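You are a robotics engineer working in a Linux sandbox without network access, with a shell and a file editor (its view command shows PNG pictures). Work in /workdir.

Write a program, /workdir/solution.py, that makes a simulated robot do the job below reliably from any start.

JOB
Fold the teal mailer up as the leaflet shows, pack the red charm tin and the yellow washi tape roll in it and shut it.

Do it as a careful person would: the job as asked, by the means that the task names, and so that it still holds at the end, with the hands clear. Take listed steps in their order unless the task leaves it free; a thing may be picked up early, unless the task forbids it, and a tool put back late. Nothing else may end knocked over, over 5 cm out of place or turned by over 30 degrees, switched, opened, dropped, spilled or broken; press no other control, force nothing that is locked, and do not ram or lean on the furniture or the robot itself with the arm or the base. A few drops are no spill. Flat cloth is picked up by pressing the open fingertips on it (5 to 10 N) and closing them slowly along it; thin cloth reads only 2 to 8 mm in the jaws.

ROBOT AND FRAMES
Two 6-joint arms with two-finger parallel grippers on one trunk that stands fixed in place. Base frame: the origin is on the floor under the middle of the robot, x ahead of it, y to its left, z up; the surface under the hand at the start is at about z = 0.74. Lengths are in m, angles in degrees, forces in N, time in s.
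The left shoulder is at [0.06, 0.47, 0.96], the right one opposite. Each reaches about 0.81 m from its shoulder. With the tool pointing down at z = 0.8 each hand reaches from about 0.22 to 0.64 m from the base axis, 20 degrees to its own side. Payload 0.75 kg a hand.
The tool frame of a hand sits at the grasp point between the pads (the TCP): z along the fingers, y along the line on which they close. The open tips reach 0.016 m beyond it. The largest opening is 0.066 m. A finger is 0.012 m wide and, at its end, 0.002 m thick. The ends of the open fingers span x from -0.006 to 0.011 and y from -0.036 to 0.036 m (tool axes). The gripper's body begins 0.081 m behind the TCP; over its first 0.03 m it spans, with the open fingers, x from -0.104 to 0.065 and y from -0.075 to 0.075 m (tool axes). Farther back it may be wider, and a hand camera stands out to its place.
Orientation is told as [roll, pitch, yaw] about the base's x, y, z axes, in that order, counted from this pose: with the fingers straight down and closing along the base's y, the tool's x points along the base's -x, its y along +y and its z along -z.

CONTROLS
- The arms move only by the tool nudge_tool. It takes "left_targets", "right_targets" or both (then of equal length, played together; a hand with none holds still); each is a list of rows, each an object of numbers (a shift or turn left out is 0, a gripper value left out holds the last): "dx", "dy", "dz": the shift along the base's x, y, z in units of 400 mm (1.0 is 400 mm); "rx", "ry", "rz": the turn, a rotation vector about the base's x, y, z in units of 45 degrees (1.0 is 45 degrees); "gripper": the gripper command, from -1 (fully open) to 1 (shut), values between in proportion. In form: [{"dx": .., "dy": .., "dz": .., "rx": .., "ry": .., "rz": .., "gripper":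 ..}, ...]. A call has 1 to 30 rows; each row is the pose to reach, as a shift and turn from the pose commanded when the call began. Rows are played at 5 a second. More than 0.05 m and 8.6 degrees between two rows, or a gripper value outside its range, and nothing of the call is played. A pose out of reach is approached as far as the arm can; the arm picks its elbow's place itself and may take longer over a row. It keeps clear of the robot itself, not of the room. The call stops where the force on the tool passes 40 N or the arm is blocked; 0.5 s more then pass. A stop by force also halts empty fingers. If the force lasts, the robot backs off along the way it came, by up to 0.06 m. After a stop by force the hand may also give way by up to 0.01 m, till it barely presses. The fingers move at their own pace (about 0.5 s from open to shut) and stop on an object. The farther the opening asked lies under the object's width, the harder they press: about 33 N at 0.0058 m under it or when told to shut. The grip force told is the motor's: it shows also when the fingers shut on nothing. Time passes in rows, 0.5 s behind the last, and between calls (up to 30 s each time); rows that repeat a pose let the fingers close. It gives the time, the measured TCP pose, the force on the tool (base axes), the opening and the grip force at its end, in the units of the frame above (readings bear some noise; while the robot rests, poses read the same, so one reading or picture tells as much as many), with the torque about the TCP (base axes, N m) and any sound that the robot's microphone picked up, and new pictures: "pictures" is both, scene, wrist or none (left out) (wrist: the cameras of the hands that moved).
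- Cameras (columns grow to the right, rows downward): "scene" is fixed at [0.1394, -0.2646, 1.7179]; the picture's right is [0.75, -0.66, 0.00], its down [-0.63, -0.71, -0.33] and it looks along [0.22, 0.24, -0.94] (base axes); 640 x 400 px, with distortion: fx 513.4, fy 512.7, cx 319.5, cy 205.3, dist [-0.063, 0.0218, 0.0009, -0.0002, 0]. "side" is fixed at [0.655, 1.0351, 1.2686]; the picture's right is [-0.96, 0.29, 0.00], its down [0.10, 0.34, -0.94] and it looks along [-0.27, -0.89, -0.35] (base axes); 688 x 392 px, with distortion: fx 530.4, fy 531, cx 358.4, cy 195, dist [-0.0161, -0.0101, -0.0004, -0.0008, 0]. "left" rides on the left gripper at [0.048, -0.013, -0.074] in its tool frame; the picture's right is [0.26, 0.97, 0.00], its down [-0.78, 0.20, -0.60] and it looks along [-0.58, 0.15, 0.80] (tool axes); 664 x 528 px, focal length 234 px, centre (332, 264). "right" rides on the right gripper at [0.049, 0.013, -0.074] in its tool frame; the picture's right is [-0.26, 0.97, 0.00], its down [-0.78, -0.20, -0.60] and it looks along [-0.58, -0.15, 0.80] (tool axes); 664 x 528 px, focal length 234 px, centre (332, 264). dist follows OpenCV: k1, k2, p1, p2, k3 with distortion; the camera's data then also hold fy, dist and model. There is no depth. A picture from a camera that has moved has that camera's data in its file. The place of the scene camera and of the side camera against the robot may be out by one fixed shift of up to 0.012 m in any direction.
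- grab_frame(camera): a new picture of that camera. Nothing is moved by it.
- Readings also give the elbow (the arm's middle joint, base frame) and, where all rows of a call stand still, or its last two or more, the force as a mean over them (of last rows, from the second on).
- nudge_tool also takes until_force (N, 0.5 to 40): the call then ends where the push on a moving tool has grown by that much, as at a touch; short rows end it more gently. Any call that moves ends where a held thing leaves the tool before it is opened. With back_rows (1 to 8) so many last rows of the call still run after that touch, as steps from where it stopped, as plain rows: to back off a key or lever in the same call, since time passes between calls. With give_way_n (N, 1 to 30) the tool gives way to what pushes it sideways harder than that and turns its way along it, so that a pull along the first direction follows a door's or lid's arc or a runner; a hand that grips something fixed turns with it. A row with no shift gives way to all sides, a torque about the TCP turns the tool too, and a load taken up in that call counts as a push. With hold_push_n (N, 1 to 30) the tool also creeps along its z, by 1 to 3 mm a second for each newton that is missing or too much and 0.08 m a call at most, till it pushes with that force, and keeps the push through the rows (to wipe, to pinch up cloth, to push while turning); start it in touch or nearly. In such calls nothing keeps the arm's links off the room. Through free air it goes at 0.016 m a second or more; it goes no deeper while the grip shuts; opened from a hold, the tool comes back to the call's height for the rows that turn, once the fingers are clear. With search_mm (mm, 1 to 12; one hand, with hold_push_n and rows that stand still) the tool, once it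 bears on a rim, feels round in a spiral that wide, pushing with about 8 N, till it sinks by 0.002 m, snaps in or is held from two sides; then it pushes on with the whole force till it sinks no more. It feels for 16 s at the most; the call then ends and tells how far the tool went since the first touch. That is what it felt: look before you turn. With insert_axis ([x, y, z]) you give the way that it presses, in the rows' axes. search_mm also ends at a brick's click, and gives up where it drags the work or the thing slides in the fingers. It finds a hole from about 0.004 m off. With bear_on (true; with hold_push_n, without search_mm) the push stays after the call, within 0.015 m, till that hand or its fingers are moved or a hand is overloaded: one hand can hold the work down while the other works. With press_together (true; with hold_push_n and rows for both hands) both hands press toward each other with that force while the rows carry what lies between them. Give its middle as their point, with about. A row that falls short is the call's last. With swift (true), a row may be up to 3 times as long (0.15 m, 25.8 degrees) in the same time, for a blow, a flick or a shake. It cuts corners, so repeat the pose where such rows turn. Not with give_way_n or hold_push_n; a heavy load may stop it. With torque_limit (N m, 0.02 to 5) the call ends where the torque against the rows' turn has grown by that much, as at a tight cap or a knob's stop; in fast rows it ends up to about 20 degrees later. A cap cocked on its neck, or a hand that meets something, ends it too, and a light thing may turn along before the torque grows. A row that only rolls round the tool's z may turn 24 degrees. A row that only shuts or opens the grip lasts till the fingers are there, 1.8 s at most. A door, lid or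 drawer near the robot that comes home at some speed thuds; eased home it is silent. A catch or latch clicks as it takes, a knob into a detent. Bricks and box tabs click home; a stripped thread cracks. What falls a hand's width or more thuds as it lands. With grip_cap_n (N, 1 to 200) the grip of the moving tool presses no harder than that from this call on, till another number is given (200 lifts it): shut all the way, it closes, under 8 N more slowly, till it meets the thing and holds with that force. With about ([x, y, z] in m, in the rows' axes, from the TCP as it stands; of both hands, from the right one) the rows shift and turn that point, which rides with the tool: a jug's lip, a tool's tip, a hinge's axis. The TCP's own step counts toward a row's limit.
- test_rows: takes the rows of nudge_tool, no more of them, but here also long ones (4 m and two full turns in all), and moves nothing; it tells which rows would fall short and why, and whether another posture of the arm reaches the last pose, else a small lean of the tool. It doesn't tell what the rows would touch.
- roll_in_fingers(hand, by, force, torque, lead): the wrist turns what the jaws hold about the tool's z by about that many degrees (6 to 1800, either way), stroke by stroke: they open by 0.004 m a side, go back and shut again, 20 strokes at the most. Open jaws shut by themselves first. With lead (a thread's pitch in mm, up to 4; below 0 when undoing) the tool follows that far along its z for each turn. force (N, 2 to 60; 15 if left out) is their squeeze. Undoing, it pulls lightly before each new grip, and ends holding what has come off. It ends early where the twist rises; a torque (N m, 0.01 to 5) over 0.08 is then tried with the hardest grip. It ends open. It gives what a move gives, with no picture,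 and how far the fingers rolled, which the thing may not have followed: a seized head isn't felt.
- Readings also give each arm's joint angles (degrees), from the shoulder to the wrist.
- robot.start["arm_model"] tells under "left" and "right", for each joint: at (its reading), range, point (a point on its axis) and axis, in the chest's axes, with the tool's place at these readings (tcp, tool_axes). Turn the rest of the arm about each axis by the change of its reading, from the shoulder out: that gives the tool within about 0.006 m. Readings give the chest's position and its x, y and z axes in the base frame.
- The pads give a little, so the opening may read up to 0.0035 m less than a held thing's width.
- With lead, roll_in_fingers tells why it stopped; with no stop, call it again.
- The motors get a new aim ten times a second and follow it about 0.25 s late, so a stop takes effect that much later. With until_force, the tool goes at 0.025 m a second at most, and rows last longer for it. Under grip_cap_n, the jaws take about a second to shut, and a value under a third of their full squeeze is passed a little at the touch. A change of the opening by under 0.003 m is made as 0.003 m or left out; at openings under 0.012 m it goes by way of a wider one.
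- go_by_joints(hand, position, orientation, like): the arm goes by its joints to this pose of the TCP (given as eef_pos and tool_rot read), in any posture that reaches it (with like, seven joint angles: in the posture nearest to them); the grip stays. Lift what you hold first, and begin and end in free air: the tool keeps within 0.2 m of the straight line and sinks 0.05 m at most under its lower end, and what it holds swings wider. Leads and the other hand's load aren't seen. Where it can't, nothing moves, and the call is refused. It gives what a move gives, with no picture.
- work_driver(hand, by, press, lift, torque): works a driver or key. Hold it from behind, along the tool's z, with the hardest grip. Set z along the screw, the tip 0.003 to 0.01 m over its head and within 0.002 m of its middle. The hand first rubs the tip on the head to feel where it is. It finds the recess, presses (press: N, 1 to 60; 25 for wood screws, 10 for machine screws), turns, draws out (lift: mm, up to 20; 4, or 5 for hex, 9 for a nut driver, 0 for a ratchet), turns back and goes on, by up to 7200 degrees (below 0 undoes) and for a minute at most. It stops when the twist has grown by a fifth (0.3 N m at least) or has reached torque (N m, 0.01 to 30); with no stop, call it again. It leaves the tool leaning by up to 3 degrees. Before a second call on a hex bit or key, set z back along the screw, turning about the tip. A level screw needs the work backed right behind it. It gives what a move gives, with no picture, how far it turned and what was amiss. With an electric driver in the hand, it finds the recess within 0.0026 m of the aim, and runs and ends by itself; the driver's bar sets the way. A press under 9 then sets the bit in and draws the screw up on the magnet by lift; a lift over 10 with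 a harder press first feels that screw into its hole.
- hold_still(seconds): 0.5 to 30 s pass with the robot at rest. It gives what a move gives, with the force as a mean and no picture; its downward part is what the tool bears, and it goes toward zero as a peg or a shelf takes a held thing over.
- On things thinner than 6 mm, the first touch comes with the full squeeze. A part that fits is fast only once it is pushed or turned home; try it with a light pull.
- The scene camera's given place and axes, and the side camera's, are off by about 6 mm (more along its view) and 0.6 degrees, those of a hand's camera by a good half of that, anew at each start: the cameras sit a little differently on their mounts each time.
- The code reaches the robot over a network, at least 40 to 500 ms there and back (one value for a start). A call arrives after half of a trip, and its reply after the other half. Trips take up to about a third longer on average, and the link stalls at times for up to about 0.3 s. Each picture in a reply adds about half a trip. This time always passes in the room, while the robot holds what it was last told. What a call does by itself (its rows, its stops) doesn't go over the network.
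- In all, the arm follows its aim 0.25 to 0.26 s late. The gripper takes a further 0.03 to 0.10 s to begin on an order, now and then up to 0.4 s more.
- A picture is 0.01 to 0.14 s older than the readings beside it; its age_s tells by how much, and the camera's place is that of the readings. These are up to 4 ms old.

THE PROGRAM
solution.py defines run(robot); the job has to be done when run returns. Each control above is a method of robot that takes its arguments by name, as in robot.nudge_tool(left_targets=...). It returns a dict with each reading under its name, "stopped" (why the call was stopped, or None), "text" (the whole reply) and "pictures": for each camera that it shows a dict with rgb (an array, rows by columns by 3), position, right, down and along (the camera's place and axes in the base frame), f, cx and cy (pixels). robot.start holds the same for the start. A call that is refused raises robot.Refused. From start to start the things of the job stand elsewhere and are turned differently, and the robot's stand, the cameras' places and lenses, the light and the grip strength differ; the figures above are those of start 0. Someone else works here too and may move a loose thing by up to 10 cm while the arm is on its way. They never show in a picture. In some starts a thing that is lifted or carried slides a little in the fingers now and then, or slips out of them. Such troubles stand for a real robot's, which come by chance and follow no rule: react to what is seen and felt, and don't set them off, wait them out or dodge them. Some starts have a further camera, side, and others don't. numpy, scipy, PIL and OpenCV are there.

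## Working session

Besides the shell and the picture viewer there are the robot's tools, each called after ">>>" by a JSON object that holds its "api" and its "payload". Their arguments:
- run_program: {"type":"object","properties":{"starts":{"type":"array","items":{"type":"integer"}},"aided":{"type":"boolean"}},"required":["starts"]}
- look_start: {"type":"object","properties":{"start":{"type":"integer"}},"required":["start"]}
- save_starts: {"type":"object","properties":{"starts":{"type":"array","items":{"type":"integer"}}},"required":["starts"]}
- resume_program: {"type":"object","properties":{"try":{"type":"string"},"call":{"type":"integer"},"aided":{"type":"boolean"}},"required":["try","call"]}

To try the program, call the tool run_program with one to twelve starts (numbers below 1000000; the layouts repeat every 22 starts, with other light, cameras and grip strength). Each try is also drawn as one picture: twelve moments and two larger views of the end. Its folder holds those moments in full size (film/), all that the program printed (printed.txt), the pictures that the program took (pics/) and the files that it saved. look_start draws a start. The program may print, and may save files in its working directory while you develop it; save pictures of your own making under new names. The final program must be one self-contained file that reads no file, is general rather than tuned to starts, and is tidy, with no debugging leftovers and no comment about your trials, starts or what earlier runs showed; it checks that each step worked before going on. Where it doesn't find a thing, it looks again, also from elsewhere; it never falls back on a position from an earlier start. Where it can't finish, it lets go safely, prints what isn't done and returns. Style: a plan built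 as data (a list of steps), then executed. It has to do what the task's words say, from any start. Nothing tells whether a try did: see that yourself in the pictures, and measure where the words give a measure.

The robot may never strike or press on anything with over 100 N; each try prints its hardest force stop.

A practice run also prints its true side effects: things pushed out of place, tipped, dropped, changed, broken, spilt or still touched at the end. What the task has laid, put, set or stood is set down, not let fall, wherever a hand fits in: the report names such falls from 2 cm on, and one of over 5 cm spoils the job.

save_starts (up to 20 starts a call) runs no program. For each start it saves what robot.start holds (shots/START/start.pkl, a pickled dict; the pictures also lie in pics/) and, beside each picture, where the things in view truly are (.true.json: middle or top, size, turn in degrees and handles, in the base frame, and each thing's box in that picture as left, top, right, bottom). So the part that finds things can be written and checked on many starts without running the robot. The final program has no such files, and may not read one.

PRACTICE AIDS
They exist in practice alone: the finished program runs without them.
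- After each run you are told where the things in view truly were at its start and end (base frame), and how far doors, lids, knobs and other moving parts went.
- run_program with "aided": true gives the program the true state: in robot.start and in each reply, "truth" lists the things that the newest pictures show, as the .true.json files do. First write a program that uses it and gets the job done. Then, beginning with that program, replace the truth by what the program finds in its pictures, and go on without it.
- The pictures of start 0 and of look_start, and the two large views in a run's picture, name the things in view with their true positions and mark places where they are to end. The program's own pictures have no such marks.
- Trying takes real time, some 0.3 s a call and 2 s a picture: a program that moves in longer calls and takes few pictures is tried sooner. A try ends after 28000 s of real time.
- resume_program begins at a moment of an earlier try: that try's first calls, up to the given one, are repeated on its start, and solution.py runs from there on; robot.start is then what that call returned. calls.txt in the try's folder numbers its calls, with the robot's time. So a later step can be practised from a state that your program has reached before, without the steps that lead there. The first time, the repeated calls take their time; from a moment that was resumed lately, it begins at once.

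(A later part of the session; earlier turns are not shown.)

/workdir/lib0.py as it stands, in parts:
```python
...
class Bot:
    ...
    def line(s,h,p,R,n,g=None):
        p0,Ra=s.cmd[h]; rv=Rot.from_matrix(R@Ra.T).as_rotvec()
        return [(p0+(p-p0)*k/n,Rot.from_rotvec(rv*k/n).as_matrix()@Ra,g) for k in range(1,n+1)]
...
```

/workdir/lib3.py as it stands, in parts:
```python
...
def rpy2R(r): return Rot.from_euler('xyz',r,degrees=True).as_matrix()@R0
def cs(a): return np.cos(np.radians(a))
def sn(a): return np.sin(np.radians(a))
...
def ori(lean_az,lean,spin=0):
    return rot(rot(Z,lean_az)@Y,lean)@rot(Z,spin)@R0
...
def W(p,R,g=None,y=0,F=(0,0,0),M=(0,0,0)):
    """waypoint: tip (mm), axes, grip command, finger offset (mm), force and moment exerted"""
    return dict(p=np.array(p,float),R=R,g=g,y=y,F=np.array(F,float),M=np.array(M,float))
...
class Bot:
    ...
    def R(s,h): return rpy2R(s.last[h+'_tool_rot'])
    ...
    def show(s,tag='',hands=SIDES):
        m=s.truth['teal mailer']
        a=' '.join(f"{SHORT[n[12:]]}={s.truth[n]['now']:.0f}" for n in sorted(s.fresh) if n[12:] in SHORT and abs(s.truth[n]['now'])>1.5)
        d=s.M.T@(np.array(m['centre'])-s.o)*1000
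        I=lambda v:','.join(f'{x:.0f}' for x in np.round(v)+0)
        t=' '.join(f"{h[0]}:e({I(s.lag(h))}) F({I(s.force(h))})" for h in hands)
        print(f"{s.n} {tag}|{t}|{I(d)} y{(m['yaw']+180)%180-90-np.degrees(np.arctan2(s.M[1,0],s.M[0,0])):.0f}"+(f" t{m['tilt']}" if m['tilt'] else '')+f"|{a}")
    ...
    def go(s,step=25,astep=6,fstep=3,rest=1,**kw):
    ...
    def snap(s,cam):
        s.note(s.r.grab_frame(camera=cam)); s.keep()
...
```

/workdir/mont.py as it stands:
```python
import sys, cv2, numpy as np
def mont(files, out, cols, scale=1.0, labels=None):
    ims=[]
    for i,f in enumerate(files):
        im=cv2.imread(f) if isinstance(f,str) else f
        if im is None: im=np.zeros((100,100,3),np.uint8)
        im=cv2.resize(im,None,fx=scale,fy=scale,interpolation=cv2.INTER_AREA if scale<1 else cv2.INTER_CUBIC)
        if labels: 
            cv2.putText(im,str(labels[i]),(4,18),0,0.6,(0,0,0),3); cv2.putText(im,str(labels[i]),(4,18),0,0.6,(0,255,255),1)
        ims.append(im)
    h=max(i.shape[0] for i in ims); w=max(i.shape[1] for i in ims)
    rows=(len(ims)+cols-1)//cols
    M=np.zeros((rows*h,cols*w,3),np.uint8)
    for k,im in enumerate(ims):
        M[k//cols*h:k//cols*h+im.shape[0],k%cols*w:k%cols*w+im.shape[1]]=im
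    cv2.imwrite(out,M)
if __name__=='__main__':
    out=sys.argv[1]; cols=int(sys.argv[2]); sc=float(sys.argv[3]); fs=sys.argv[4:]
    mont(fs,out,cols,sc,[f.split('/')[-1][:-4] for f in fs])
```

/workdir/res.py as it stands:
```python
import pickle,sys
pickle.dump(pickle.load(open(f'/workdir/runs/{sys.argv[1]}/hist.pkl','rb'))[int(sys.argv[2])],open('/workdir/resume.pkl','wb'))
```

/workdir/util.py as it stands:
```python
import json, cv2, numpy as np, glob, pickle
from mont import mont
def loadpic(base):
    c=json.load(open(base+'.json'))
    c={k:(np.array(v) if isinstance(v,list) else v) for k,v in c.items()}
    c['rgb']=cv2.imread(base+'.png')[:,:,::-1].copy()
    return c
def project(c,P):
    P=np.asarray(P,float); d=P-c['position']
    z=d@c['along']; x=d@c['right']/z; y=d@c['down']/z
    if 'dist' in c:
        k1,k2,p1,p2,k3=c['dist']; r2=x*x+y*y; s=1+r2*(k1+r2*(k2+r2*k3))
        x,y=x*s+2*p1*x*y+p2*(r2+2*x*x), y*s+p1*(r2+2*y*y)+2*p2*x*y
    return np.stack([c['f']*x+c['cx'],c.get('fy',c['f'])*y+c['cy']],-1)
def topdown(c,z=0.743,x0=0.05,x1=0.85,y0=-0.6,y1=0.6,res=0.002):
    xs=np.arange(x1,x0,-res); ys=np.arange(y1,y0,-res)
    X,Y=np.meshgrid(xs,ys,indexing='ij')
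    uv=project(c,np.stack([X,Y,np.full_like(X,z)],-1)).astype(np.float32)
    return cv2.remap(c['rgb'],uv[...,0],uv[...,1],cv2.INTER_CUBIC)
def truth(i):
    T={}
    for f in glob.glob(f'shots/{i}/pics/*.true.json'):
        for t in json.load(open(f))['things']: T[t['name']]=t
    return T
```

>>> {"api": "run_program", "payload": {"starts": [18,40,46], "aided": true}}

```text
start 18: the program ran to its end; ended at 41 s after 29 calls; force stops 0; side effects: swap box back is still touched; picture: runs/017_start18/film.png
truly, at the start (base frame, m): teal mailer middle [0.248, 0.009, 0.741], turned -98.0 degrees; red charm tin middle [0.378, -0.346, 0.749], turned -76.0 degrees; teal mailer inside top [0.252, 0.008, 0.743], turned -98.0 degrees; yellow washi tape roll middle [0.347, 0.338, 0.748], turned -62.0 degrees; teal mailer right lid wing middle [0.404, -0.113, 0.741], turned to 0.0 degrees (shut 90.0, open 0.0); teal mailer right back ear middle [0.317, -0.112, 0.741], turned to 0.0 degrees (shut 90.0, open 0.0); teal mailer lid middle [0.417, -0.015, 0.741], turned to -0.0 degrees (shut 90.0, open 0.0); teal mailer right inner wall middle [0.223, -0.173, 0.741], turned to 0.0 degrees (shut 90.0, open 0.0); teal mailer right wall top middle [0.227, -0.141, 0.741], turned to 0.0 degrees (shut 90.0, open 0.0); teal mailer tuck flap middle [0.497, -0.027, 0.741], turned to -0.0 degrees (shut 90.0, open 0.0); teal mailer left wall top middle [0.269, 0.158, 0.741], turned to 0.0 degrees (shut 90.0, open 0.0); teal mailer right outer wall middle [0.232, -0.108, 0.741], turned to -0.0 degrees (shut 90.0, open 0.0); teal mailer left inner wall middle [0.274, 0.19, 0.741], turned to 0.0 degrees (shut 90.0, open 0.0); teal mailer left back ear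 middle [0.348, 0.106, 0.741], turned to 0.0 degrees (shut 90.0, open 0.0); teal mailer left outer wall middle [0.265, 0.125, 0.741], turned to -0.0 degrees (shut 90.0, open 0.0); teal mailer back wall middle [0.334, -0.003, 0.741], turned to -0.0 degrees (shut 90.0, open 0.0)
truly, at the end (base frame, m): teal mailer middle [0.251, 0.004, 0.742], turned -98.0 degrees; red charm tin middle [0.378, -0.346, 0.749], turned -76.0 degrees; teal mailer inside top [0.255, 0.003, 0.743], turned -98.0 degrees; yellow washi tape roll middle [0.347, 0.338, 0.748], turned -62.0 degrees; teal mailer right back ear middle [0.322, -0.099, 0.766], turned to 74.2 degrees (shut 90.0, open 0.0); teal mailer left back ear middle [0.35, 0.101, 0.742], turned to 0.1 degrees (shut 90.0, open 0.0); teal mailer left outer wall middle [0.267, 0.121, 0.742], turned to 0.1 degrees (shut 90.0, open 0.0); teal mailer back wall middle [0.336, -0.008, 0.741], turned to 0.2 degrees (shut 90.0, open 0.0); teal mailer right outer wall middle [0.235, -0.113, 0.742], turned to 0.2 degrees (shut 90.0, open 0.0); teal mailer left wall top middle [0.272, 0.153, 0.742], turned to -0.0 degrees (shut 90.0, open 0.0); teal mailer left lid wing middle [0.434, 0.078, 0.742], turned to 0.1 degrees (shut 90.0, open 0.0); teal mailer right lid wing middle [0.407, -0.117, 0.742], turned to 0.0 degrees (shut 90.0, open 0.0); teal mailer right wall top middle [0.23, -0.145, 0.742], turned to -0.0 degrees (shut 90.0, open 0.0); teal mailer left inner wall middle [0.276, 0.185, 0.742], turned to -0.0 degrees (shut 90.0, open 0.0); teal mailer lid middle [0.42, -0.02, 0.742], turned to -0.0 degrees (shut 90.0, open 0.0); teal mailer right inner wall middle [0.226, -0.177, 0.742], turned to -0.0 degrees (shut 90.0, open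 0.0)
truly, parts that move: teal mailer right lid wing turns from 90 (shut) to 0 (open) degrees: 0 at the start, 0 to 0 on the way, 0 at the end; teal mailer right back ear turns from 90 (shut) to 0 (open) degrees: 0 at the start, 0 to 145.2 on the way, 74.2 at the end; teal mailer lid turns from 90 (shut) to 0 (open) degrees: -0 at the start, -0 to -0 on the way, -0 at the end; teal mailer right inner wall turns from 90 (shut) to 0 (open) degrees: 0 at the start, 0 to 0 on the way, -0 at the end; teal mailer right wall top turns from 90 (shut) to 0 (open) degrees: 0 at the start, 0 to 0 on the way, -0 at the end; teal mailer tuck flap turns from 90 (shut) to 0 (open) degrees: -0 at the start, -0 to -0 on the way, -0 at the end; teal mailer left wall top turns from 90 (shut) to 0 (open) degrees: 0 at the start, 0 to 0 on the way, -0 at the end; teal mailer right outer wall turns from 90 (shut) to 0 (open) degrees: -0 at the start, -0 to 0.2 on the way, 0.2 at the end
7 pre|l:e(0,-1,5) F(3,-11,-18) r:e(-2,-2,0) F(2,9,-7)|1,-1,2 y0|
8 a 13 r 52|r:e(1,0,1) F(0,6,0)|1,-1,2 y0|eRB=13
9 a 26 r 53|r:e(1,0,2) F(1,8,-3)|1,-1,2 y0|eRB=26
10 a 38 r 53|r:e(1,0,2) F(-2,3,2)|1,-1,2 y0|eRB=38
12 rest||1,-2,2 y0|eRB=14
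13 under|r:e(1,0,1) F(-1,1,0)|1,-2,2 y0|eRB=38
14 push 50|r:e(0,1,3) F(0,2,-1)|1,-2,2 y0|eRB=58
15 push 70|r:e(0,0,2) F(1,3,1)|1,-2,2 y0|eRB=74
16 push 90|r:e(0,0,1) F(1,5,-3)|1,-2,2 y0|eRB=94
17 back||2,-2,2 y0|eRB=58
19 push 70|r:e(0,0,2) F(-2,-2,4)|2,-2,2 y0|eRB=74
20 push 90|r:e(0,-1,1) F(-3,-4,7)|2,-2,2 y0|eRB=93
21 push 115|r:e(0,-2,-1) F(0,1,2)|2,-3,2 y0|eRB=118
22 back||2,-3,2 y0|eRB=59
24 push 70|r:e(0,1,1) F(1,3,0)|2,-3,2 y0|eRB=76
25 push 90|r:e(0,0,2) F(0,3,0)|2,-3,2 y0|eRB=95
26 push 115|r:e(0,-1,0) F(0,1,1)|2,-3,2 y0|eRB=118
27 push 140|r:e(0,-1,-2) F(-1,0,1)|2,-3,2 y0|eRB=145
28 back||2,-3,2 y0|eRB=74

start 40: the program ran to its end; ended at 43 s after 29 calls; force stops 0; side effects: swap box lid is still touched; picture: runs/017_start40/film.png
truly, at the start (base frame, m): teal mailer middle [0.248, 0.009, 0.741], turned -98.0 degrees; red charm tin middle [0.378, -0.346, 0.749], turned -76.0 degrees; teal mailer inside top [0.252, 0.008, 0.743], turned -98.0 degrees; yellow washi tape roll middle [0.347, 0.338, 0.748], turned -62.0 degrees; teal mailer right back ear middle [0.317, -0.112, 0.741], turned to 0.0 degrees (shut 90.0, open 0.0); teal mailer right lid wing middle [0.404, -0.113, 0.741], turned to 0.0 degrees (shut 90.0, open 0.0); teal mailer right outer wall middle [0.232, -0.108, 0.741], turned to -0.0 degrees (shut 90.0, open 0.0); teal mailer right wall top middle [0.227, -0.141, 0.741], turned to 0.0 degrees (shut 90.0, open 0.0); teal mailer back wall middle [0.334, -0.003, 0.741], turned to -0.0 degrees (shut 90.0, open 0.0); teal mailer right inner wall middle [0.223, -0.173, 0.741], turned to 0.0 degrees (shut 90.0, open 0.0); teal mailer lid middle [0.417, -0.015, 0.741], turned to -0.0 degrees (shut 90.0, open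 0.0); teal mailer right front ear middle [0.149, -0.088, 0.741], turned to -0.0 degrees (shut 90.0, open 0.0); teal mailer tuck flap middle [0.497, -0.027, 0.741], turned to -0.0 degrees (shut 90.0, open 0.0); teal mailer left back ear middle [0.348, 0.106, 0.741], turned to 0.0 degrees (shut 90.0, open 0.0); teal mailer left wall top middle [0.269, 0.158, 0.741], turned to 0.0 degrees (shut 90.0, open 0.0); teal mailer left outer wall middle [0.265, 0.125, 0.741], turned to -0.0 degrees (shut 90.0, open 0.0)
truly, at the end (base frame, m): teal mailer middle [0.253, 0.001, 0.742], turned -98.0 degrees; red charm tin middle [0.378, -0.346, 0.749], turned -76.0 degrees; teal mailer inside top [0.257, 0.0, 0.743], turned -98.0 degrees; yellow washi tape roll middle [0.347, 0.338, 0.748], turned -62.0 degrees; teal mailer right lid wing middle [0.411, -0.104, 0.763], turned to 77.3 degrees (shut 90.0, open 0.0); teal mailer left lid wing middle [0.436, 0.074, 0.742], turned to 0.7 degrees (shut 90.0, open 0.0); teal mailer lid middle [0.421, -0.023, 0.741], turned to 0.1 degrees (shut 90.0, open 0.0); teal mailer left back ear middle [0.352, 0.098, 0.742], turned to 0.4 degrees (shut 90.0, open 0.0); teal mailer back wall middle [0.338, -0.011, 0.741], turned to -0.1 degrees (shut 90.0, open 0.0); teal mailer tuck flap middle [0.501, -0.035, 0.742], turned to 0.2 degrees (shut 90.0, open 0.0); teal mailer right back ear middle [0.321, -0.12, 0.742], turned to 0.0 degrees (shut 90.0, open 0.0); teal mailer left outer wall middle [0.27, 0.118, 0.742], turned to 0.0 degrees (shut 90.0, open 0.0); teal mailer left wall top middle [0.274, 0.15, 0.742], turned to -0.0 degrees (shut 90.0, open 0.0); teal mailer right outer wall middle [0.236, -0.116, 0.742], turned to 0.2 degrees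 (shut 90.0, open 0.0); teal mailer right wall top middle [0.231, -0.148, 0.742], turned to -0.0 degrees (shut 90.0, open 0.0); teal mailer left inner wall middle [0.279, 0.182, 0.742], turned to -0.0 degrees (shut 90.0, open 0.0)
truly, parts that move: teal mailer right back ear turns from 90 (shut) to 0 (open) degrees: 0 at the start, 0 to 0 on the way, 0 at the end; teal mailer right lid wing turns from 90 (shut) to 0 (open) degrees: 0 at the start, -0.1 to 149.8 on the way, 77.3 at the end; teal mailer right outer wall turns from 90 (shut) to 0 (open) degrees: -0 at the start, -0 to 0.2 on the way, 0.2 at the end; teal mailer right wall top turns from 90 (shut) to 0 (open) degrees: 0 at the start, 0 to 0 on the way, -0 at the end; teal mailer back wall turns from 90 (shut) to 0 (open) degrees: -0 at the start, -0.1 to -0 on the way, -0.1 at the end; teal mailer right inner wall turns from 90 (shut) to 0 (open) degrees: 0 at the start, 0 to 0 on the way, -0 at the end; teal mailer lid turns from 90 (shut) to 0 (open) degrees: -0 at the start, -0 to 0.1 on the way, 0.1 at the end; teal mailer right front ear turns from 90 (shut) to 0 (open) degrees: -0 at the start, -0 to -0 on the way, -0 at the end
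7 pre|l:e(1,-3,7) F(4,-13,-20) r:e(-3,-3,0) F(4,13,-10)|3,-4,2 y0|
8 a 12 r 52|r:e(0,0,0) F(0,9,0)|3,-4,2 y0|wR=12
9 a 26 r 53|r:e(1,0,2) F(1,10,-2)|3,-4,2 y0|wR=27
10 a 36 r 52|r:e(0,0,1) F(1,10,-2)|3,-4,2 y0|wR=37
12 rest||3,-4,2 y0|wR=14
13 under|r:e(2,-1,0) F(0,4,0)|3,-4,2 y0|wR=39
14 push 50|r:e(0,2,2) F(-3,-1,7)|3,-4,2 y0|wR=60
15 push 70|r:e(0,2,2) F(-3,-1,6)|3,-4,2 y0|wR=79
16 push 90|r:e(-1,1,1) F(-1,2,2)|3,-4,2 y0|wR=99
17 back||3,-5,2 y0|wR=57
19 push 70|r:e(-3,4,3) F(0,2,2)|3,-5,2 y0|wR=82
20 push 90|r:e(-2,3,1) F(-1,2,1)|3,-5,2 y0|wR=101
21 push 115|r:e(-2,1,-2) F(-2,1,2)|3,-5,2 y0|wR=126
22 back||3,-5,2 y0|wR=64
24 push 70|r:e(-4,2,1) F(-1,1,5)|4,-5,2 y0|wR=80
25 push 90|r:e(-3,3,3) F(-3,-2,6)|4,-5,2 y0|wR=101
26 push 115|r:e(-3,1,0) F(-2,-1,4)|4,-5,2 y0|wR=124
27 push 140|r:e(-3,-1,-4) F(0,1,1)|4,-5,2 y0|wR=150
28 back||4,-5,2 y0|wR=77

start 46: the program ran to its end; ended at 78 s after 40 calls; force stops 9, the hardest at 46 N; side effects: swap box is still touched; picture: runs/017_start46/film.png
truly, at the start (base frame, m): teal mailer middle [0.383, -0.106, 0.741], turned -102.0 degrees; red charm tin middle [0.483, -0.411, 0.749], turned -72.0 degrees; teal mailer inside top [0.387, -0.107, 0.743], turned -102.0 degrees; yellow washi tape roll middle [0.436, 0.234, 0.748], turned -87.0 degrees; teal mailer right back ear middle [0.444, -0.231, 0.741], turned to 0.0 degrees (shut 90.0, open 0.0); teal mailer right wall top middle [0.352, -0.254, 0.741], turned to 0.0 degrees (shut 90.0, open 0.0); teal mailer right inner wall middle [0.346, -0.285, 0.741], turned to 0.0 degrees (shut 90.0, open 0.0); teal mailer right outer wall middle [0.359, -0.222, 0.741], turned to -0.0 degrees (shut 90.0, open 0.0); teal mailer left front ear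 middle [0.323, 0.019, 0.741], turned to -0.0 degrees (shut 90.0, open 0.0); teal mailer left inner wall middle [0.421, 0.073, 0.741], turned to 0.0 degrees (shut 90.0, open 0.0); teal mailer left wall top middle [0.415, 0.042, 0.741], turned to 0.0 degrees (shut 90.0, open 0.0); teal mailer right lid wing middle [0.531, -0.238, 0.741], turned to 0.0 degrees (shut 90.0, open 0.0); teal mailer left outer wall middle [0.408, 0.009, 0.741], turned to -0.0 degrees (shut 90.0, open 0.0); teal mailer back wall middle [0.468, -0.124, 0.741], turned to -0.0 degrees (shut 90.0, open 0.0); teal mailer right front ear middle [0.278, -0.196, 0.741], turned to -0.0 degrees (shut 90.0, open 0.0); teal mailer lid middle [0.55, -0.141, 0.741], turned to -0.0 degrees (shut 90.0, open 0.0)
truly, at the end (base frame, m): teal mailer middle [0.39, -0.116, 0.741], turned -100.0 degrees; red charm tin middle [0.483, -0.411, 0.749], turned -72.0 degrees; teal mailer inside top [0.394, -0.116, 0.743], turned -100.0 degrees; yellow washi tape roll middle [0.436, 0.234, 0.748], turned -87.0 degrees; teal mailer left outer wall middle [0.41, 0.0, 0.742], turned to 0.2 degrees (shut 90.0, open 0.0); teal mailer left front ear middle [0.325, 0.007, 0.742], turned to 0.1 degrees (shut 90.0, open 0.0); teal mailer front wall middle [0.306, -0.101, 0.742], turned to 0.2 degrees (shut 90.0, open 0.0); teal mailer left wall top middle [0.416, 0.033, 0.742], turned to -0.0 degrees (shut 90.0, open 0.0); teal mailer right front ear middle [0.288, -0.21, 0.742], turned to 0.3 degrees (shut 90.0, open 0.0); teal mailer left inner wall middle [0.421, 0.065, 0.742], turned to -0.0 degrees (shut 90.0, open 0.0); teal mailer right outer wall middle [0.37, -0.232, 0.742], turned to 0.2 degrees (shut 90.0, open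 0.0); teal mailer left back ear middle [0.492, -0.022, 0.742], turned to 0.1 degrees (shut 90.0, open 0.0); teal mailer right wall top middle [0.364, -0.264, 0.742], turned to -0.1 degrees (shut 90.0, open 0.0); teal mailer back wall middle [0.475, -0.13, 0.742], turned to -0.0 degrees (shut 90.0, open 0.0); teal mailer right inner wall middle [0.359, -0.296, 0.742], turned to -0.0 degrees (shut 90.0, open 0.0); teal mailer right back ear middle [0.455, -0.238, 0.742], turned to 0.0 degrees (shut 90.0, open 0.0)
truly, parts that move: teal mailer right back ear turns from 90 (shut) to 0 (open) degrees: 0 at the start, 0 to 0 on the way, 0 at the end; teal mailer right wall top turns from 90 (shut) to 0 (open) degrees: 0 at the start, -0.1 to 0 on the way, -0.1 at the end; teal mailer right inner wall turns from 90 (shut) to 0 (open) degrees: 0 at the start, 0 to 0 on the way, -0 at the end; teal mailer right outer wall turns from 90 (shut) to 0 (open) degrees: -0 at the start, -0 to 0.4 on the way, 0.2 at the end; teal mailer left front ear turns from 90 (shut) to 0 (open) degrees: -0 at the start, -0 to 0.1 on the way, 0.1 at the end; teal mailer left inner wall turns from 90 (shut) to 0 (open) degrees: 0 at the start, 0 to 0 on the way, -0 at the end; teal mailer left wall top turns from 90 (shut) to 0 (open) degrees: 0 at the start, 0 to 0 on the way, -0 at the end; teal mailer right lid wing turns from 90 (shut) to 0 (open) degrees: 0 at the start, 0 to 0 on the way, 0 at the end
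  STOPPED stopped in row 7 (left hand): the force on the tool passed its limit at 40 N (the readings
  STOPPED stopped in row 6 (left hand): the force on the tool passed its limit at 40 N (the readings
7 pre|l:e(0,0,0) F(0,0,0) r:e(0,0,0) F(0,0,0)|1,-2,1 y1|
  STOPPED stopped in row 6 (left hand): the force on the tool passed its limit at 40 N (the readings
8 a 19 r 44|r:e(0,0,0) F(0,0,0)|3,-3,1 y1|
  STOPPED stopped in row 6 (left hand): the force on the tool passed its limit at 40 N (the readings
9 a 38 r 41|r:e(0,0,0) F(0,0,0)|3,-3,1 y1|
  STOPPED stopped in row 6 (left hand): the force on the tool passed its limit at 40 N (the readings
10 a 51 r 43|r:e(0,0,0) F(0,0,0)|3,-3,1 y1|
  STOPPED stopped in row 4 (left hand): the force on the tool passed its limit at 40 N (the readings
12 rest||3,-4,1 y1|
  STOPPED stopped in row 7 (left hand): the force on the tool passed its limit at 40 N (the readings
14 pre|l:e(0,0,0) F(0,0,0) r:e(0,0,0) F(0,0,0)|3,-4,1 y1|
15 a 27 r 35|r:e(25,-5,4) F(0,1,6)|4,-4,1 y1|
16 a 43 r 38|r:e(25,-6,3) F(0,0,2)|3,-4,1 y1|
17 a 55 r 41|r:e(23,-9,0) F(1,2,3)|3,-4,1 y1|
  STOPPED stopped in row 5 (left hand): the force on the tool passed its limit at 42 N (the readings
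19 rest||4,-5,2 y1|
20 under|r:e(13,-2,2) F(-1,-2,-2)|5,-4,1 y2|
21 push 50|r:e(13,0,6) F(0,2,2)|5,-4,1 y2|
  STOPPED stopped in row 3 (left hand): the force on the tool passed its limit at 46 N (the readings
22 push 70|r:e(0,0,0) F(0,0,0)|5,-5,1 y2|
23 push 90|r:e(13,-6,-2) F(1,0,5)|5,-5,1 y2|
24 back||5,-5,1 y2|
  ! right hand out of reach, approached as far as the arm can: row 9 (row 9: the arm would meet the robot's body; short by 0.007 m and 0.0 degrees)
26 under|r:e(3,-3,0) F(0,4,0)|5,-5,1 y2|
27 push 50|r:e(15,-1,10) F(1,5,-1)|5,-5,1 y2|
28 push 70|r:e(19,-4,9) F(0,4,2)|5,-5,1 y2|
29 push 90|r:e(19,-8,4) F(0,4,3)|5,-5,1 y2|
30 push 115|r:e(15,-8,-1) F(0,3,1)|5,-5,1 y2|
31 back||5,-5,1 y2|
33 under|r:e(16,-3,5) F(0,4,7)|5,-5,1 y2|
34 push 50|r:e(14,0,10) F(1,4,-1)|5,-5,1 y2|
35 push 70|r:e(18,-3,8) F(1,6,7)|5,-5,1 y2|
36 push 90|r:e(18,-5,5) F(1,4,5)|5,-5,1 y2|
37 push 115|r:e(16,-7,-1) F(0,3,3)|5,-5,1 y2|
38 push 140|r:e(10,-8,-4) F(-1,1,0)|5,-5,1 y2|
39 back||5,-5,1 y2|
```

```bash
cd /workdir
tail -8 runs/017_start18/calls.txt | cut -c1-150; python3 res.py 017_start18 27
cat > e11.py <<'EOF'
def run(robot):
    b=Bot(robot); h='right'; c=np.array([78,-85,0.]); d=-Y; R=ori(-90,22); y=-33
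    rad=lambda a: d*cs(a)+Z*sn(a)
    def back(): b.go(right=[W(c+42*rad(a)+Z*3,R,-1,y) for a in (150,120,90,60,35)],step=14); b.show('back',[])
    def over(F): b.go(right=[W(c+42*rad(160)+Z*3,R,-1,y,F=(0,0,-2)),W(c+42*rad(180)+Z*6,R,-1,y,F=(0,0,-F))],step=8); b.show('flat',[h])
    over(5); back()
    b.go(right=[W(c+42*rad(a),R,-1,y) for a in (70,100,130)],step=14); over(12); robot.hold_still(seconds=10); b.snap('side'); b.show('held',[h]); back()
    robot.hold_still(seconds=5); b.snap('side'); b.show('later',[])
    b.go(right=[W(c+d*40+Z*70,R,-1,y),W(c-d*25+Z*70,R,-1,y),W(c-d*25+Z*35,R,-1,y)]); b.show('inside',[h])
    for low in (45,10):
        b.go(right=[W(c+38*rad(a)+Z*3,R,-1,y) for a in range(120,low-1,-15)]+[W(c+38*rad(low)+Z*3,R,-1,y,F=(0,0,-2))],step=10); b.show('reverse',[h])
        b.go(right=[W(c+38*rad(a)+Z*3,R,-1,y) for a in range(low+20,141,20)],step=14); b.show('let',[])
EOF
cat lib3.py e11.py > solution.py
```

```text
22 32.5 s nudge_tool
23 32.5 s grab_frame
24 34.0 s nudge_tool
25 35.2 s nudge_tool
26 36.6 s nudge_tool
27 38.0 s nudge_tool
28 40.9 s nudge_tool
29 41.0 s grab_frame
```

>>> {"api": "resume_program", "payload": {"try": "017_start18", "call": 27, "aided": true}}

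```text
start 18: the program ran to its end; ended at 77 s after 14 calls; force stops 1, the hardest at 42 N; side effects: swap box back is still touched; picture: runs/018_start18/film.png
truly, at the start (base frame, m): teal mailer middle [0.248, 0.009, 0.741], turned -98.0 degrees; red charm tin middle [0.378, -0.346, 0.749], turned -76.0 degrees; teal mailer inside top [0.252, 0.008, 0.743], turned -98.0 degrees; yellow washi tape roll middle [0.347, 0.338, 0.748], turned -62.0 degrees; teal mailer right lid wing middle [0.404, -0.113, 0.741], turned to 0.0 degrees (shut 90.0, open 0.0); teal mailer right back ear middle [0.317, -0.112, 0.741], turned to 0.0 degrees (shut 90.0, open 0.0); teal mailer lid middle [0.417, -0.015, 0.741], turned to -0.0 degrees (shut 90.0, open 0.0); teal mailer right inner wall middle [0.223, -0.173, 0.741], turned to 0.0 degrees (shut 90.0, open 0.0); teal mailer right wall top middle [0.227, -0.141, 0.741], turned to 0.0 degrees (shut 90.0, open 0.0); teal mailer tuck flap middle [0.497, -0.027, 0.741], turned to -0.0 degrees (shut 90.0, open 0.0); teal mailer left wall top middle [0.269, 0.158, 0.741], turned to 0.0 degrees (shut 90.0, open 0.0); teal mailer right outer wall middle [0.232, -0.108, 0.741], turned to -0.0 degrees (shut 90.0, open 0.0); teal mailer left inner wall middle [0.274, 0.19, 0.741], turned to 0.0 degrees (shut 90.0, open 0.0); teal mailer left back ear middle [0.348, 0.106, 0.741], turned to 0.0 degrees (shut 90.0, open 0.0); teal mailer left outer wall middle [0.265, 0.125, 0.741], turned to -0.0 degrees (shut 90.0, open 0.0); teal mailer back wall middle [0.334, -0.003, 0.741], turned to -0.0 degrees (shut 90.0, open 0.0)
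truly, at the end (base frame, m): teal mailer middle [0.251, 0.004, 0.742], turned -98.0 degrees; red charm tin middle [0.378, -0.346, 0.749], turned -76.0 degrees; teal mailer inside top [0.255, 0.003, 0.743], turned -98.0 degrees; yellow washi tape roll middle [0.347, 0.338, 0.748], turned -62.0 degrees; teal mailer left back ear middle [0.351, 0.101, 0.742], turned to 0.1 degrees (shut 90.0, open 0.0); teal mailer back wall middle [0.337, -0.008, 0.742], turned to 0.0 degrees (shut 90.0, open 0.0); teal mailer left outer wall middle [0.268, 0.121, 0.742], turned to 0.2 degrees (shut 90.0, open 0.0); teal mailer right back ear middle [0.32, -0.113, 0.756], turned to 34.5 degrees (shut 90.0, open 0.0); teal mailer left wall top middle [0.272, 0.153, 0.742], turned to -0.0 degrees (shut 90.0, open 0.0); teal mailer left lid wing middle [0.435, 0.077, 0.742], turned to 0.1 degrees (shut 90.0, open 0.0); teal mailer lid middle [0.42, -0.02, 0.742], turned to -0.0 degrees (shut 90.0, open 0.0); teal mailer right outer wall middle [0.235, -0.113, 0.742], turned to 0.2 degrees (shut 90.0, open 0.0); teal mailer left inner wall middle [0.277, 0.185, 0.742], turned to -0.0 degrees (shut 90.0, open 0.0); teal mailer right lid wing middle [0.407, -0.118, 0.742], turned to 0.1 degrees (shut 90.0, open 0.0); teal mailer right wall top middle [0.23, -0.146, 0.742], turned to -0.0 degrees (shut 90.0, open 0.0); teal mailer left front ear middle [0.183, 0.124, 0.742], turned to -0.0 degrees (shut 90.0, open 0.0)
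truly, parts that move: teal mailer right lid wing turns from 90 (shut) to 0 (open) degrees: 0 at the start, 0 to 0.1 on the way, 0.1 at the end; teal mailer right back ear turns from 90 (shut) to 0 (open) degrees: 0 at the start, 0 to 172 on the way, 34.5 at the end; teal mailer lid turns from 90 (shut) to 0 (open) degrees: -0 at the start, -0 to -0 on the way, -0 at the end; teal mailer right inner wall turns from 90 (shut) to 0 (open) degrees: 0 at the start, 0 to 0 on the way, -0 at the end; teal mailer right wall top turns from 90 (shut) to 0 (open) degrees: 0 at the start, 0 to 0 on the way, -0 at the end; teal mailer tuck flap turns from 90 (shut) to 0 (open) degrees: -0 at the start, -0 to -0 on the way, -0 at the end; teal mailer left wall top turns from 90 (shut) to 0 (open) degrees: 0 at the start, 0 to 0 on the way, -0 at the end; teal mailer right outer wall turns from 90 (shut) to 0 (open) degrees: -0 at the start, -0 to 0.2 on the way, 0.2 at the end
28 flat|r:e(0,-4,3) F(3,9,-13)|2,-3,2 y0|eRB=172
29 back||2,-3,2 y0|eRB=91
  STOPPED stopped in row 6 (right hand): the force on the tool passed its limit at 42 N (the reading
31 flat|r:e(0,0,0) F(0,0,0)|2,-3,2 y0|eRB=172
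32 held|r:e(0,0,0) F(0,0,0)|2,-3,2 y0|eRB=172
33 back||2,-3,2 y0|eRB=104
34 later||2,-3,2 y0|eRB=104
35 inside|r:e(-2,4,3) F(-1,-5,2)|2,-3,2 y0|eRB=108
36 reverse|r:e(-1,1,-1) F(-1,-3,3)|2,-3,2 y0|eRB=45
37 let||2,-3,2 y0|eRB=77
38 reverse|r:e(0,-1,-4) F(-2,-4,5)|2,-3,2 y0|eRB=3
39 let||2,-3,2 y0|eRB=34
```

```bash
cd /workdir
python3 res.py 017_start40 27
cat > e12.py <<'EOF'
def run(robot):
    b=Bot(robot); h='right'; c=np.array([185,-77,0.]); d=-Y; R=ori(-90,22); y=-33
    rad=lambda a: d*cs(a)+Z*sn(a)
    def back(): b.go(right=[W(c+42*rad(a)+Z*3,R,-1,y) for a in (120,90,60,35)],step=14); b.show('back',[])
    def over(): b.go(right=[W(c+42*rad(a),R,-1,y) for a in (70,100)]+[W(c+42*rad(137),R,-1,y,F=(0,2.6,-3.1))],step=14); b.show('over',[h])
    robot.hold_still(seconds=5); b.snap('side'); b.show('held',[h]); back()
    over(); back()
    over(); robot.hold_still(seconds=20); b.snap('side'); b.show('held',[h]); back()
EOF
cat lib3.py e12.py > solution.py
```

```text
(no output)
```

>>> {"api": "resume_program", "payload": {"try": "017_start40", "call": 27, "aided": true}}

```text
start 40: the program ran to its end; ended at 79 s after 9 calls; force stops 0; side effects: swap box lid is still touched; picture: runs/019_start40/film.png
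truly, at the start (base frame, m): teal mailer middle [0.248, 0.009, 0.741], turned -98.0 degrees; red charm tin middle [0.378, -0.346, 0.749], turned -76.0 degrees; teal mailer inside top [0.252, 0.008, 0.743], turned -98.0 degrees; yellow washi tape roll middle [0.347, 0.338, 0.748], turned -62.0 degrees; teal mailer right back ear middle [0.317, -0.112, 0.741], turned to 0.0 degrees (shut 90.0, open 0.0); teal mailer right lid wing middle [0.404, -0.113, 0.741], turned to 0.0 degrees (shut 90.0, open 0.0); teal mailer right outer wall middle [0.232, -0.108, 0.741], turned to -0.0 degrees (shut 90.0, open 0.0); teal mailer right wall top middle [0.227, -0.141, 0.741], turned to 0.0 degrees (shut 90.0, open 0.0); teal mailer back wall middle [0.334, -0.003, 0.741], turned to -0.0 degrees (shut 90.0, open 0.0); teal mailer right inner wall middle [0.223, -0.173, 0.741], turned to 0.0 degrees (shut 90.0, open 0.0); teal mailer lid middle [0.417, -0.015, 0.741], turned to -0.0 degrees (shut 90.0, open 0.0); teal mailer right front ear middle [0.149, -0.088, 0.741], turned to -0.0 degrees (shut 90.0, open 0.0); teal mailer tuck flap middle [0.497, -0.027, 0.741], turned to -0.0 degrees (shut 90.0, open 0.0); teal mailer left back ear middle [0.348, 0.106, 0.741], turned to 0.0 degrees (shut 90.0, open 0.0); teal mailer left wall top middle [0.269, 0.158, 0.741], turned to 0.0 degrees (shut 90.0, open 0.0); teal mailer left outer wall middle [0.265, 0.125, 0.741], turned to -0.0 degrees (shut 90.0, open 0.0)
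truly, at the end (base frame, m): teal mailer middle [0.253, 0.001, 0.742], turned -98.0 degrees; red charm tin middle [0.378, -0.346, 0.749], turned -76.0 degrees; teal mailer inside top [0.257, 0.0, 0.743], turned -98.0 degrees; yellow washi tape roll middle [0.347, 0.338, 0.748], turned -62.0 degrees; teal mailer right lid wing middle [0.411, -0.1, 0.763], turned to 90.7 degrees (shut 90.0, open 0.0); teal mailer left lid wing middle [0.437, 0.074, 0.742], turned to 0.7 degrees (shut 90.0, open 0.0); teal mailer lid middle [0.422, -0.024, 0.741], turned to 0.1 degrees (shut 90.0, open 0.0); teal mailer left back ear middle [0.353, 0.097, 0.742], turned to 0.5 degrees (shut 90.0, open 0.0); teal mailer back wall middle [0.338, -0.012, 0.741], turned to -0.1 degrees (shut 90.0, open 0.0); teal mailer tuck flap middle [0.501, -0.035, 0.742], turned to 0.2 degrees (shut 90.0, open 0.0); teal mailer right back ear middle [0.321, -0.12, 0.742], turned to 0.0 degrees (shut 90.0, open 0.0); teal mailer left outer wall middle [0.27, 0.118, 0.742], turned to 0.0 degrees (shut 90.0, open 0.0); teal mailer left wall top middle [0.275, 0.15, 0.742], turned to -0.0 degrees (shut 90.0, open 0.0); teal mailer right outer wall middle [0.236, -0.116, 0.742], turned to 0.1 degrees (shut 90.0, open 0.0); teal mailer right wall top middle [0.231, -0.148, 0.742], turned to -0.0 degrees (shut 90.0, open 0.0); teal mailer left inner wall middle [0.279, 0.182, 0.742], turned to -0.0 degrees (shut 90.0, open 0.0)
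truly, parts that move: teal mailer right back ear turns from 90 (shut) to 0 (open) degrees: 0 at the start, 0 to 0 on the way, 0 at the end; teal mailer right lid wing turns from 90 (shut) to 0 (open) degrees: 0 at the start, -0.1 to 151.6 on the way, 90.7 at the end; teal mailer right outer wall turns from 90 (shut) to 0 (open) degrees: -0 at the start, -0 to 0.2 on the way, 0.1 at the end; teal mailer right wall top turns from 90 (shut) to 0 (open) degrees: 0 at the start, 0 to 0 on the way, -0 at the end; teal mailer back wall turns from 90 (shut) to 0 (open) degrees: -0 at the start, -0.1 to -0 on the way, -0.1 at the end; teal mailer right inner wall turns from 90 (shut) to 0 (open) degrees: 0 at the start, 0 to 0 on the way, -0 at the end; teal mailer lid turns from 90 (shut) to 0 (open) degrees: -0 at the start, -0 to 0.1 on the way, 0.1 at the end; teal mailer right front ear turns from 90 (shut) to 0 (open) degrees: -0 at the start, -0 to -0 on the way, -0 at the end
28 held|r:e(-3,-1,-4) F(0,1,1)|4,-5,2 y0|wR=150
29 back||4,-5,2 y0|wR=88
30 over|r:e(-2,-2,-4) F(-1,0,2)|4,-5,2 y0|wR=150
31 back||4,-5,2 y0|wR=88
32 over|r:e(-2,-2,-4) F(-4,-3,6)|4,-5,2 y0|wR=150
33 held|r:e(-2,-2,-4) F(-4,-3,6)|4,-5,2 y0|wR=152
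34 back||4,-5,2 y0|wR=91
```

```bash
cd /workdir
cat > hand.py <<'EOF'
import numpy as np
def box(x0,x1,y0,y1,z0,z1): return np.array([[x,y,z] for x in (x0,x1) for y in (y0,y1) for z in (z0,z1)],float)
def parts(w=66):
    """convex point sets in tool frame, mm"""
    P={}
    for s in (1,-1):
        h=w/2
        P[f'f{s}']=np.array([[x,s*y,16] for x in (-3,7) for y in (h,h+2)]+[[x,s*y,-60] for x in (-42,20) for y in (h+6,h+34)],float)
    P['rail']=box(-22,22,-75,75,-100,-81)
    P['motor']=box(-30,35,-35,35,-170,-81)
    P['block']=box(-104,-55,-24,24,-140,-85)
    P['cam']=box(35,65,-32,32,-110,-68)
    return P
EOF
cat > ov.py <<'EOF'
import pickle,sys
from util import *
from lib3 import rpy2R
from hand import *
out=[]
for i in map(int,sys.argv[1:]):
    S=pickle.load(open(f'shots/{i}/start.pkl','rb'))
    for cam in ('side','scene'):
        c=S['pictures'][cam]; c={k:(np.array(v) if isinstance(v,list) else v) for k,v in c.items()}
        h='left'; p=np.array(S[h+'_eef_pos']); R=rpy2R(S[h+'_tool_rot'])
        ctr=project(c,p-R[:,2]*0.07); k=4; W=80
        A=np.array([[k,0,k*(W-ctr[0])],[0,k,k*(W-ctr[1])]])
        im=cv2.warpAffine(np.clip(255*(c['rgb'][:,:,::-1]/255.)**0.6,0,255).astype(np.uint8),A,(2*W*k,2*W*k),flags=cv2.INTER_CUBIC)
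        for n,P in parts().items():
            uv=project(c,p+P@R.T/1000)@A[:,:2].T+A[:,2]
            cv2.polylines(im,[cv2.convexHull(uv.astype(np.int32))],True,(0,0,255) if n[0]=='f' else (0,255,0),1)
        out.append(im)
cv2.imwrite('v/a.png',np.vstack([np.hstack(out[i:i+2]) for i in range(0,len(out),2)]))
EOF
python3 ov.py 0 7
```

```text
(no output)
```

View /workdir/v/a.png

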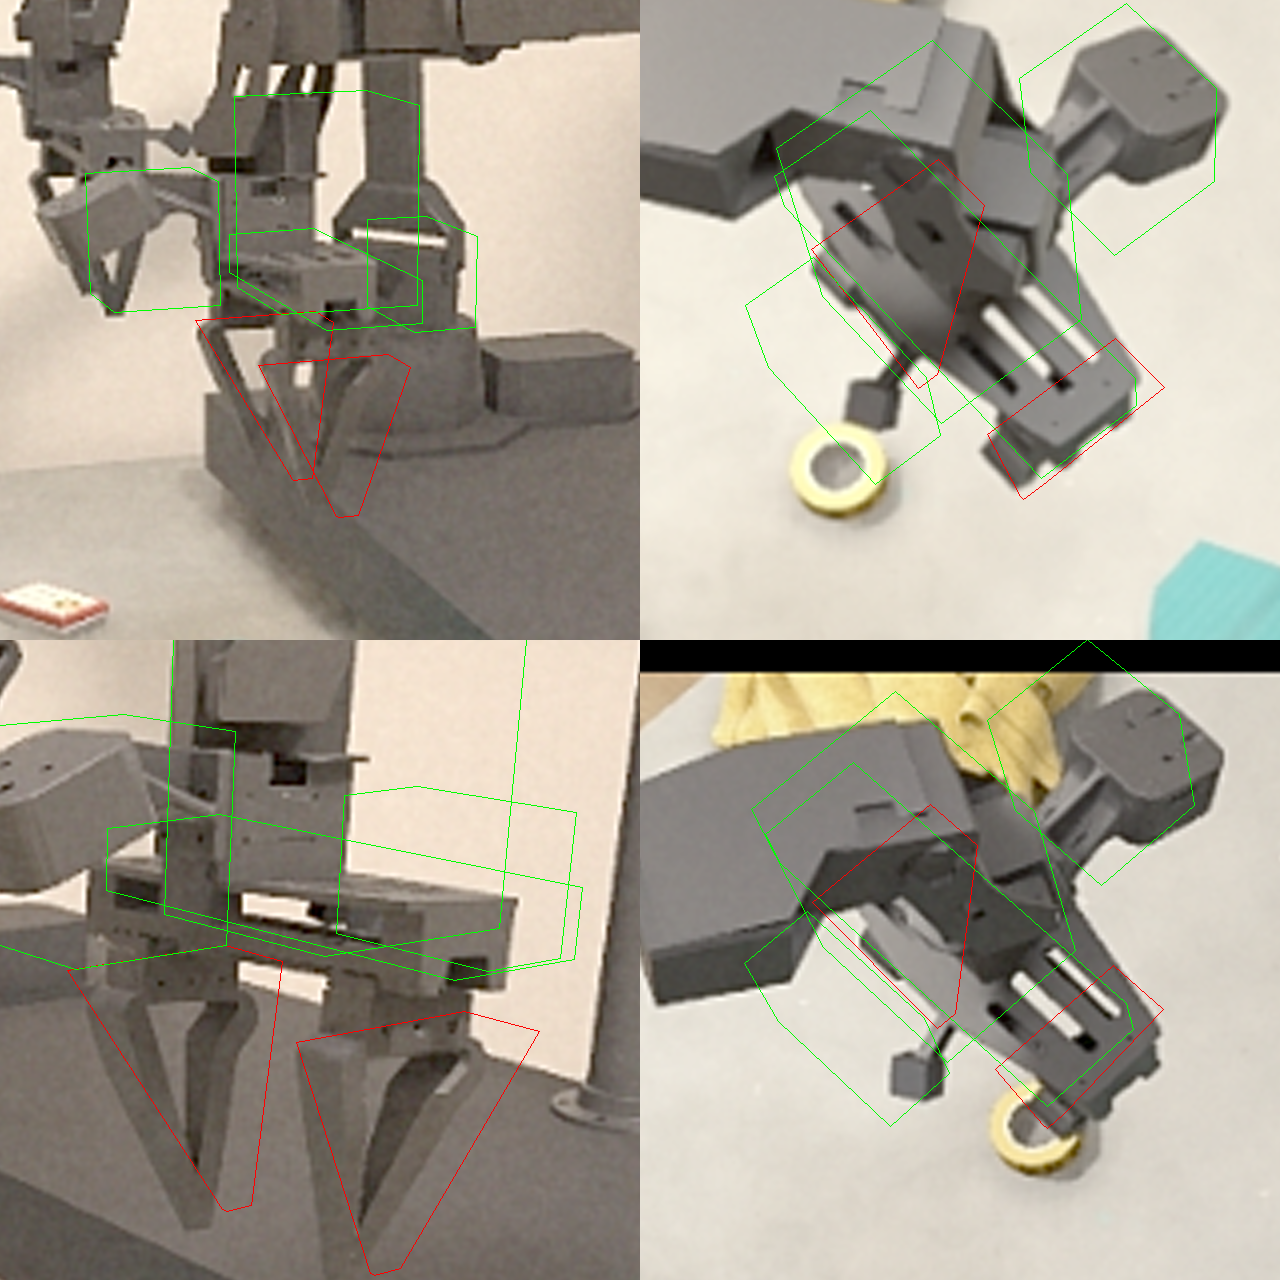

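```bash
cd /workdir; python3 - <<'EOF'
from util import *
ims=[]
for i in range(22):
    T=truth(i); m=T['teal mailer']
    f=lambda n: (T[n]['centre'][:2],T[n]['yaw']) if n in T else None
    print(i,m['centre'][:2],round(m['yaw']+90),f('red charm tin'),f('yellow washi tape roll'))
    c=loadpic(f'shots/{i}/pics/000_scene') if glob.glob(f'shots/{i}/pics/000_scene.png') else loadpic(glob.glob(f'shots/{i}/pics/*scene.png')[0][:-4])
    im=topdown(c,x0=0.1,x1=0.8,y0=-0.5,y1=0.5,res=0.004)[:,:,::-1].copy()
    for x in (0.18,0.35,0.6): cv2.line(im,(0,int((0.8-x)/0.004)),(250,int((0.8-x)/0.004)),(0,0,255),1)
    cv2.line(im,(125,0),(125,175),(0,0,255),1); cv2.putText(im,str(i),(3,15),0,0.5,(255,0,0),2)
    ims.append(im)
ims+=[ims[0]*0]*3
cv2.imwrite('v/a.png',np.vstack([np.hstack(ims[i:i+5]) for i in range(0,25,5)]))
EOF
```

```text
0 [0.265, -0.062] 9 ([0.362, -0.361], -57.0) ([0.327, 0.247], -96.0)
1 [0.331, -0.11] -19 ([0.384, -0.396], -102.0) ([0.359, 0.201], -106.0)
2 [0.383, -0.106] -12 ([0.483, -0.411], -72.0) ([0.436, 0.234], -87.0)
3 [0.296, 0.088] -18 ([0.403, -0.215], -123.0) ([0.453, 0.402], -103.0)
4 [0.344, 0.051] -1 ([0.48, -0.298], -87.0) ([0.433, 0.339], -84.0)
5 [0.373, 0.094] 8 ([0.394, -0.19], -86.0) ([0.438, 0.4], -90.0)
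6 [0.287, 0.017] 13 ([0.33, -0.334], -71.0) ([0.386, 0.318], -104.0)
7 [0.342, 0.126] 14 ([0.443, -0.246], -110.0) ([0.406, 0.43], -112.0)
8 [0.37, 0.025] -34 ([0.499, -0.333], -75.0) ([0.47, 0.308], -102.0)
9 [0.344, -0.039] -8 ([0.428, -0.336], -58.0) ([0.489, 0.257], -97.0)
10 [0.367, 0.106] 12 ([0.417, -0.236], -77.0) ([0.453, 0.436], -82.0)
11 [0.306, -0.002] 27 ([0.401, -0.335], -73.0) ([0.399, 0.307], -106.0)
12 [0.35, -0.04] 8 ([0.463, -0.404], -70.0) ([0.433, 0.264], -112.0)
13 [0.254, -0.015] 8 ([0.33, -0.334], -64.0) ([0.33, 0.298], -88.0)
14 [0.339, 0.015] -2 ([0.441, -0.289], -128.0) ([0.452, 0.327], -77.0)
15 [0.265, -0.03] 11 ([0.351, -0.346], -56.0) ([0.336, 0.278], -79.0)
16 [0.349, 0.088] 10 ([0.438, -0.181], -80.0) ([0.427, 0.418], -81.0)
17 [0.31, -0.105] 4 ([0.399, -0.434], -114.0) ([0.414, 0.204], -90.0)
18 [0.248, 0.009] -8 ([0.378, -0.346], -76.0) ([0.347, 0.338], -62.0)
19 [0.351, 0.036] -5 ([0.399, -0.3], -104.0) ([0.412, 0.369], -105.0)
20 [0.298, -0.004] -7 ([0.331, -0.314], -78.0) ([0.397, 0.328], -63.0)
21 [0.249, -0.054] -16 ([0.372, -0.353], -59.0) ([0.368, 0.278], -88.0)
```

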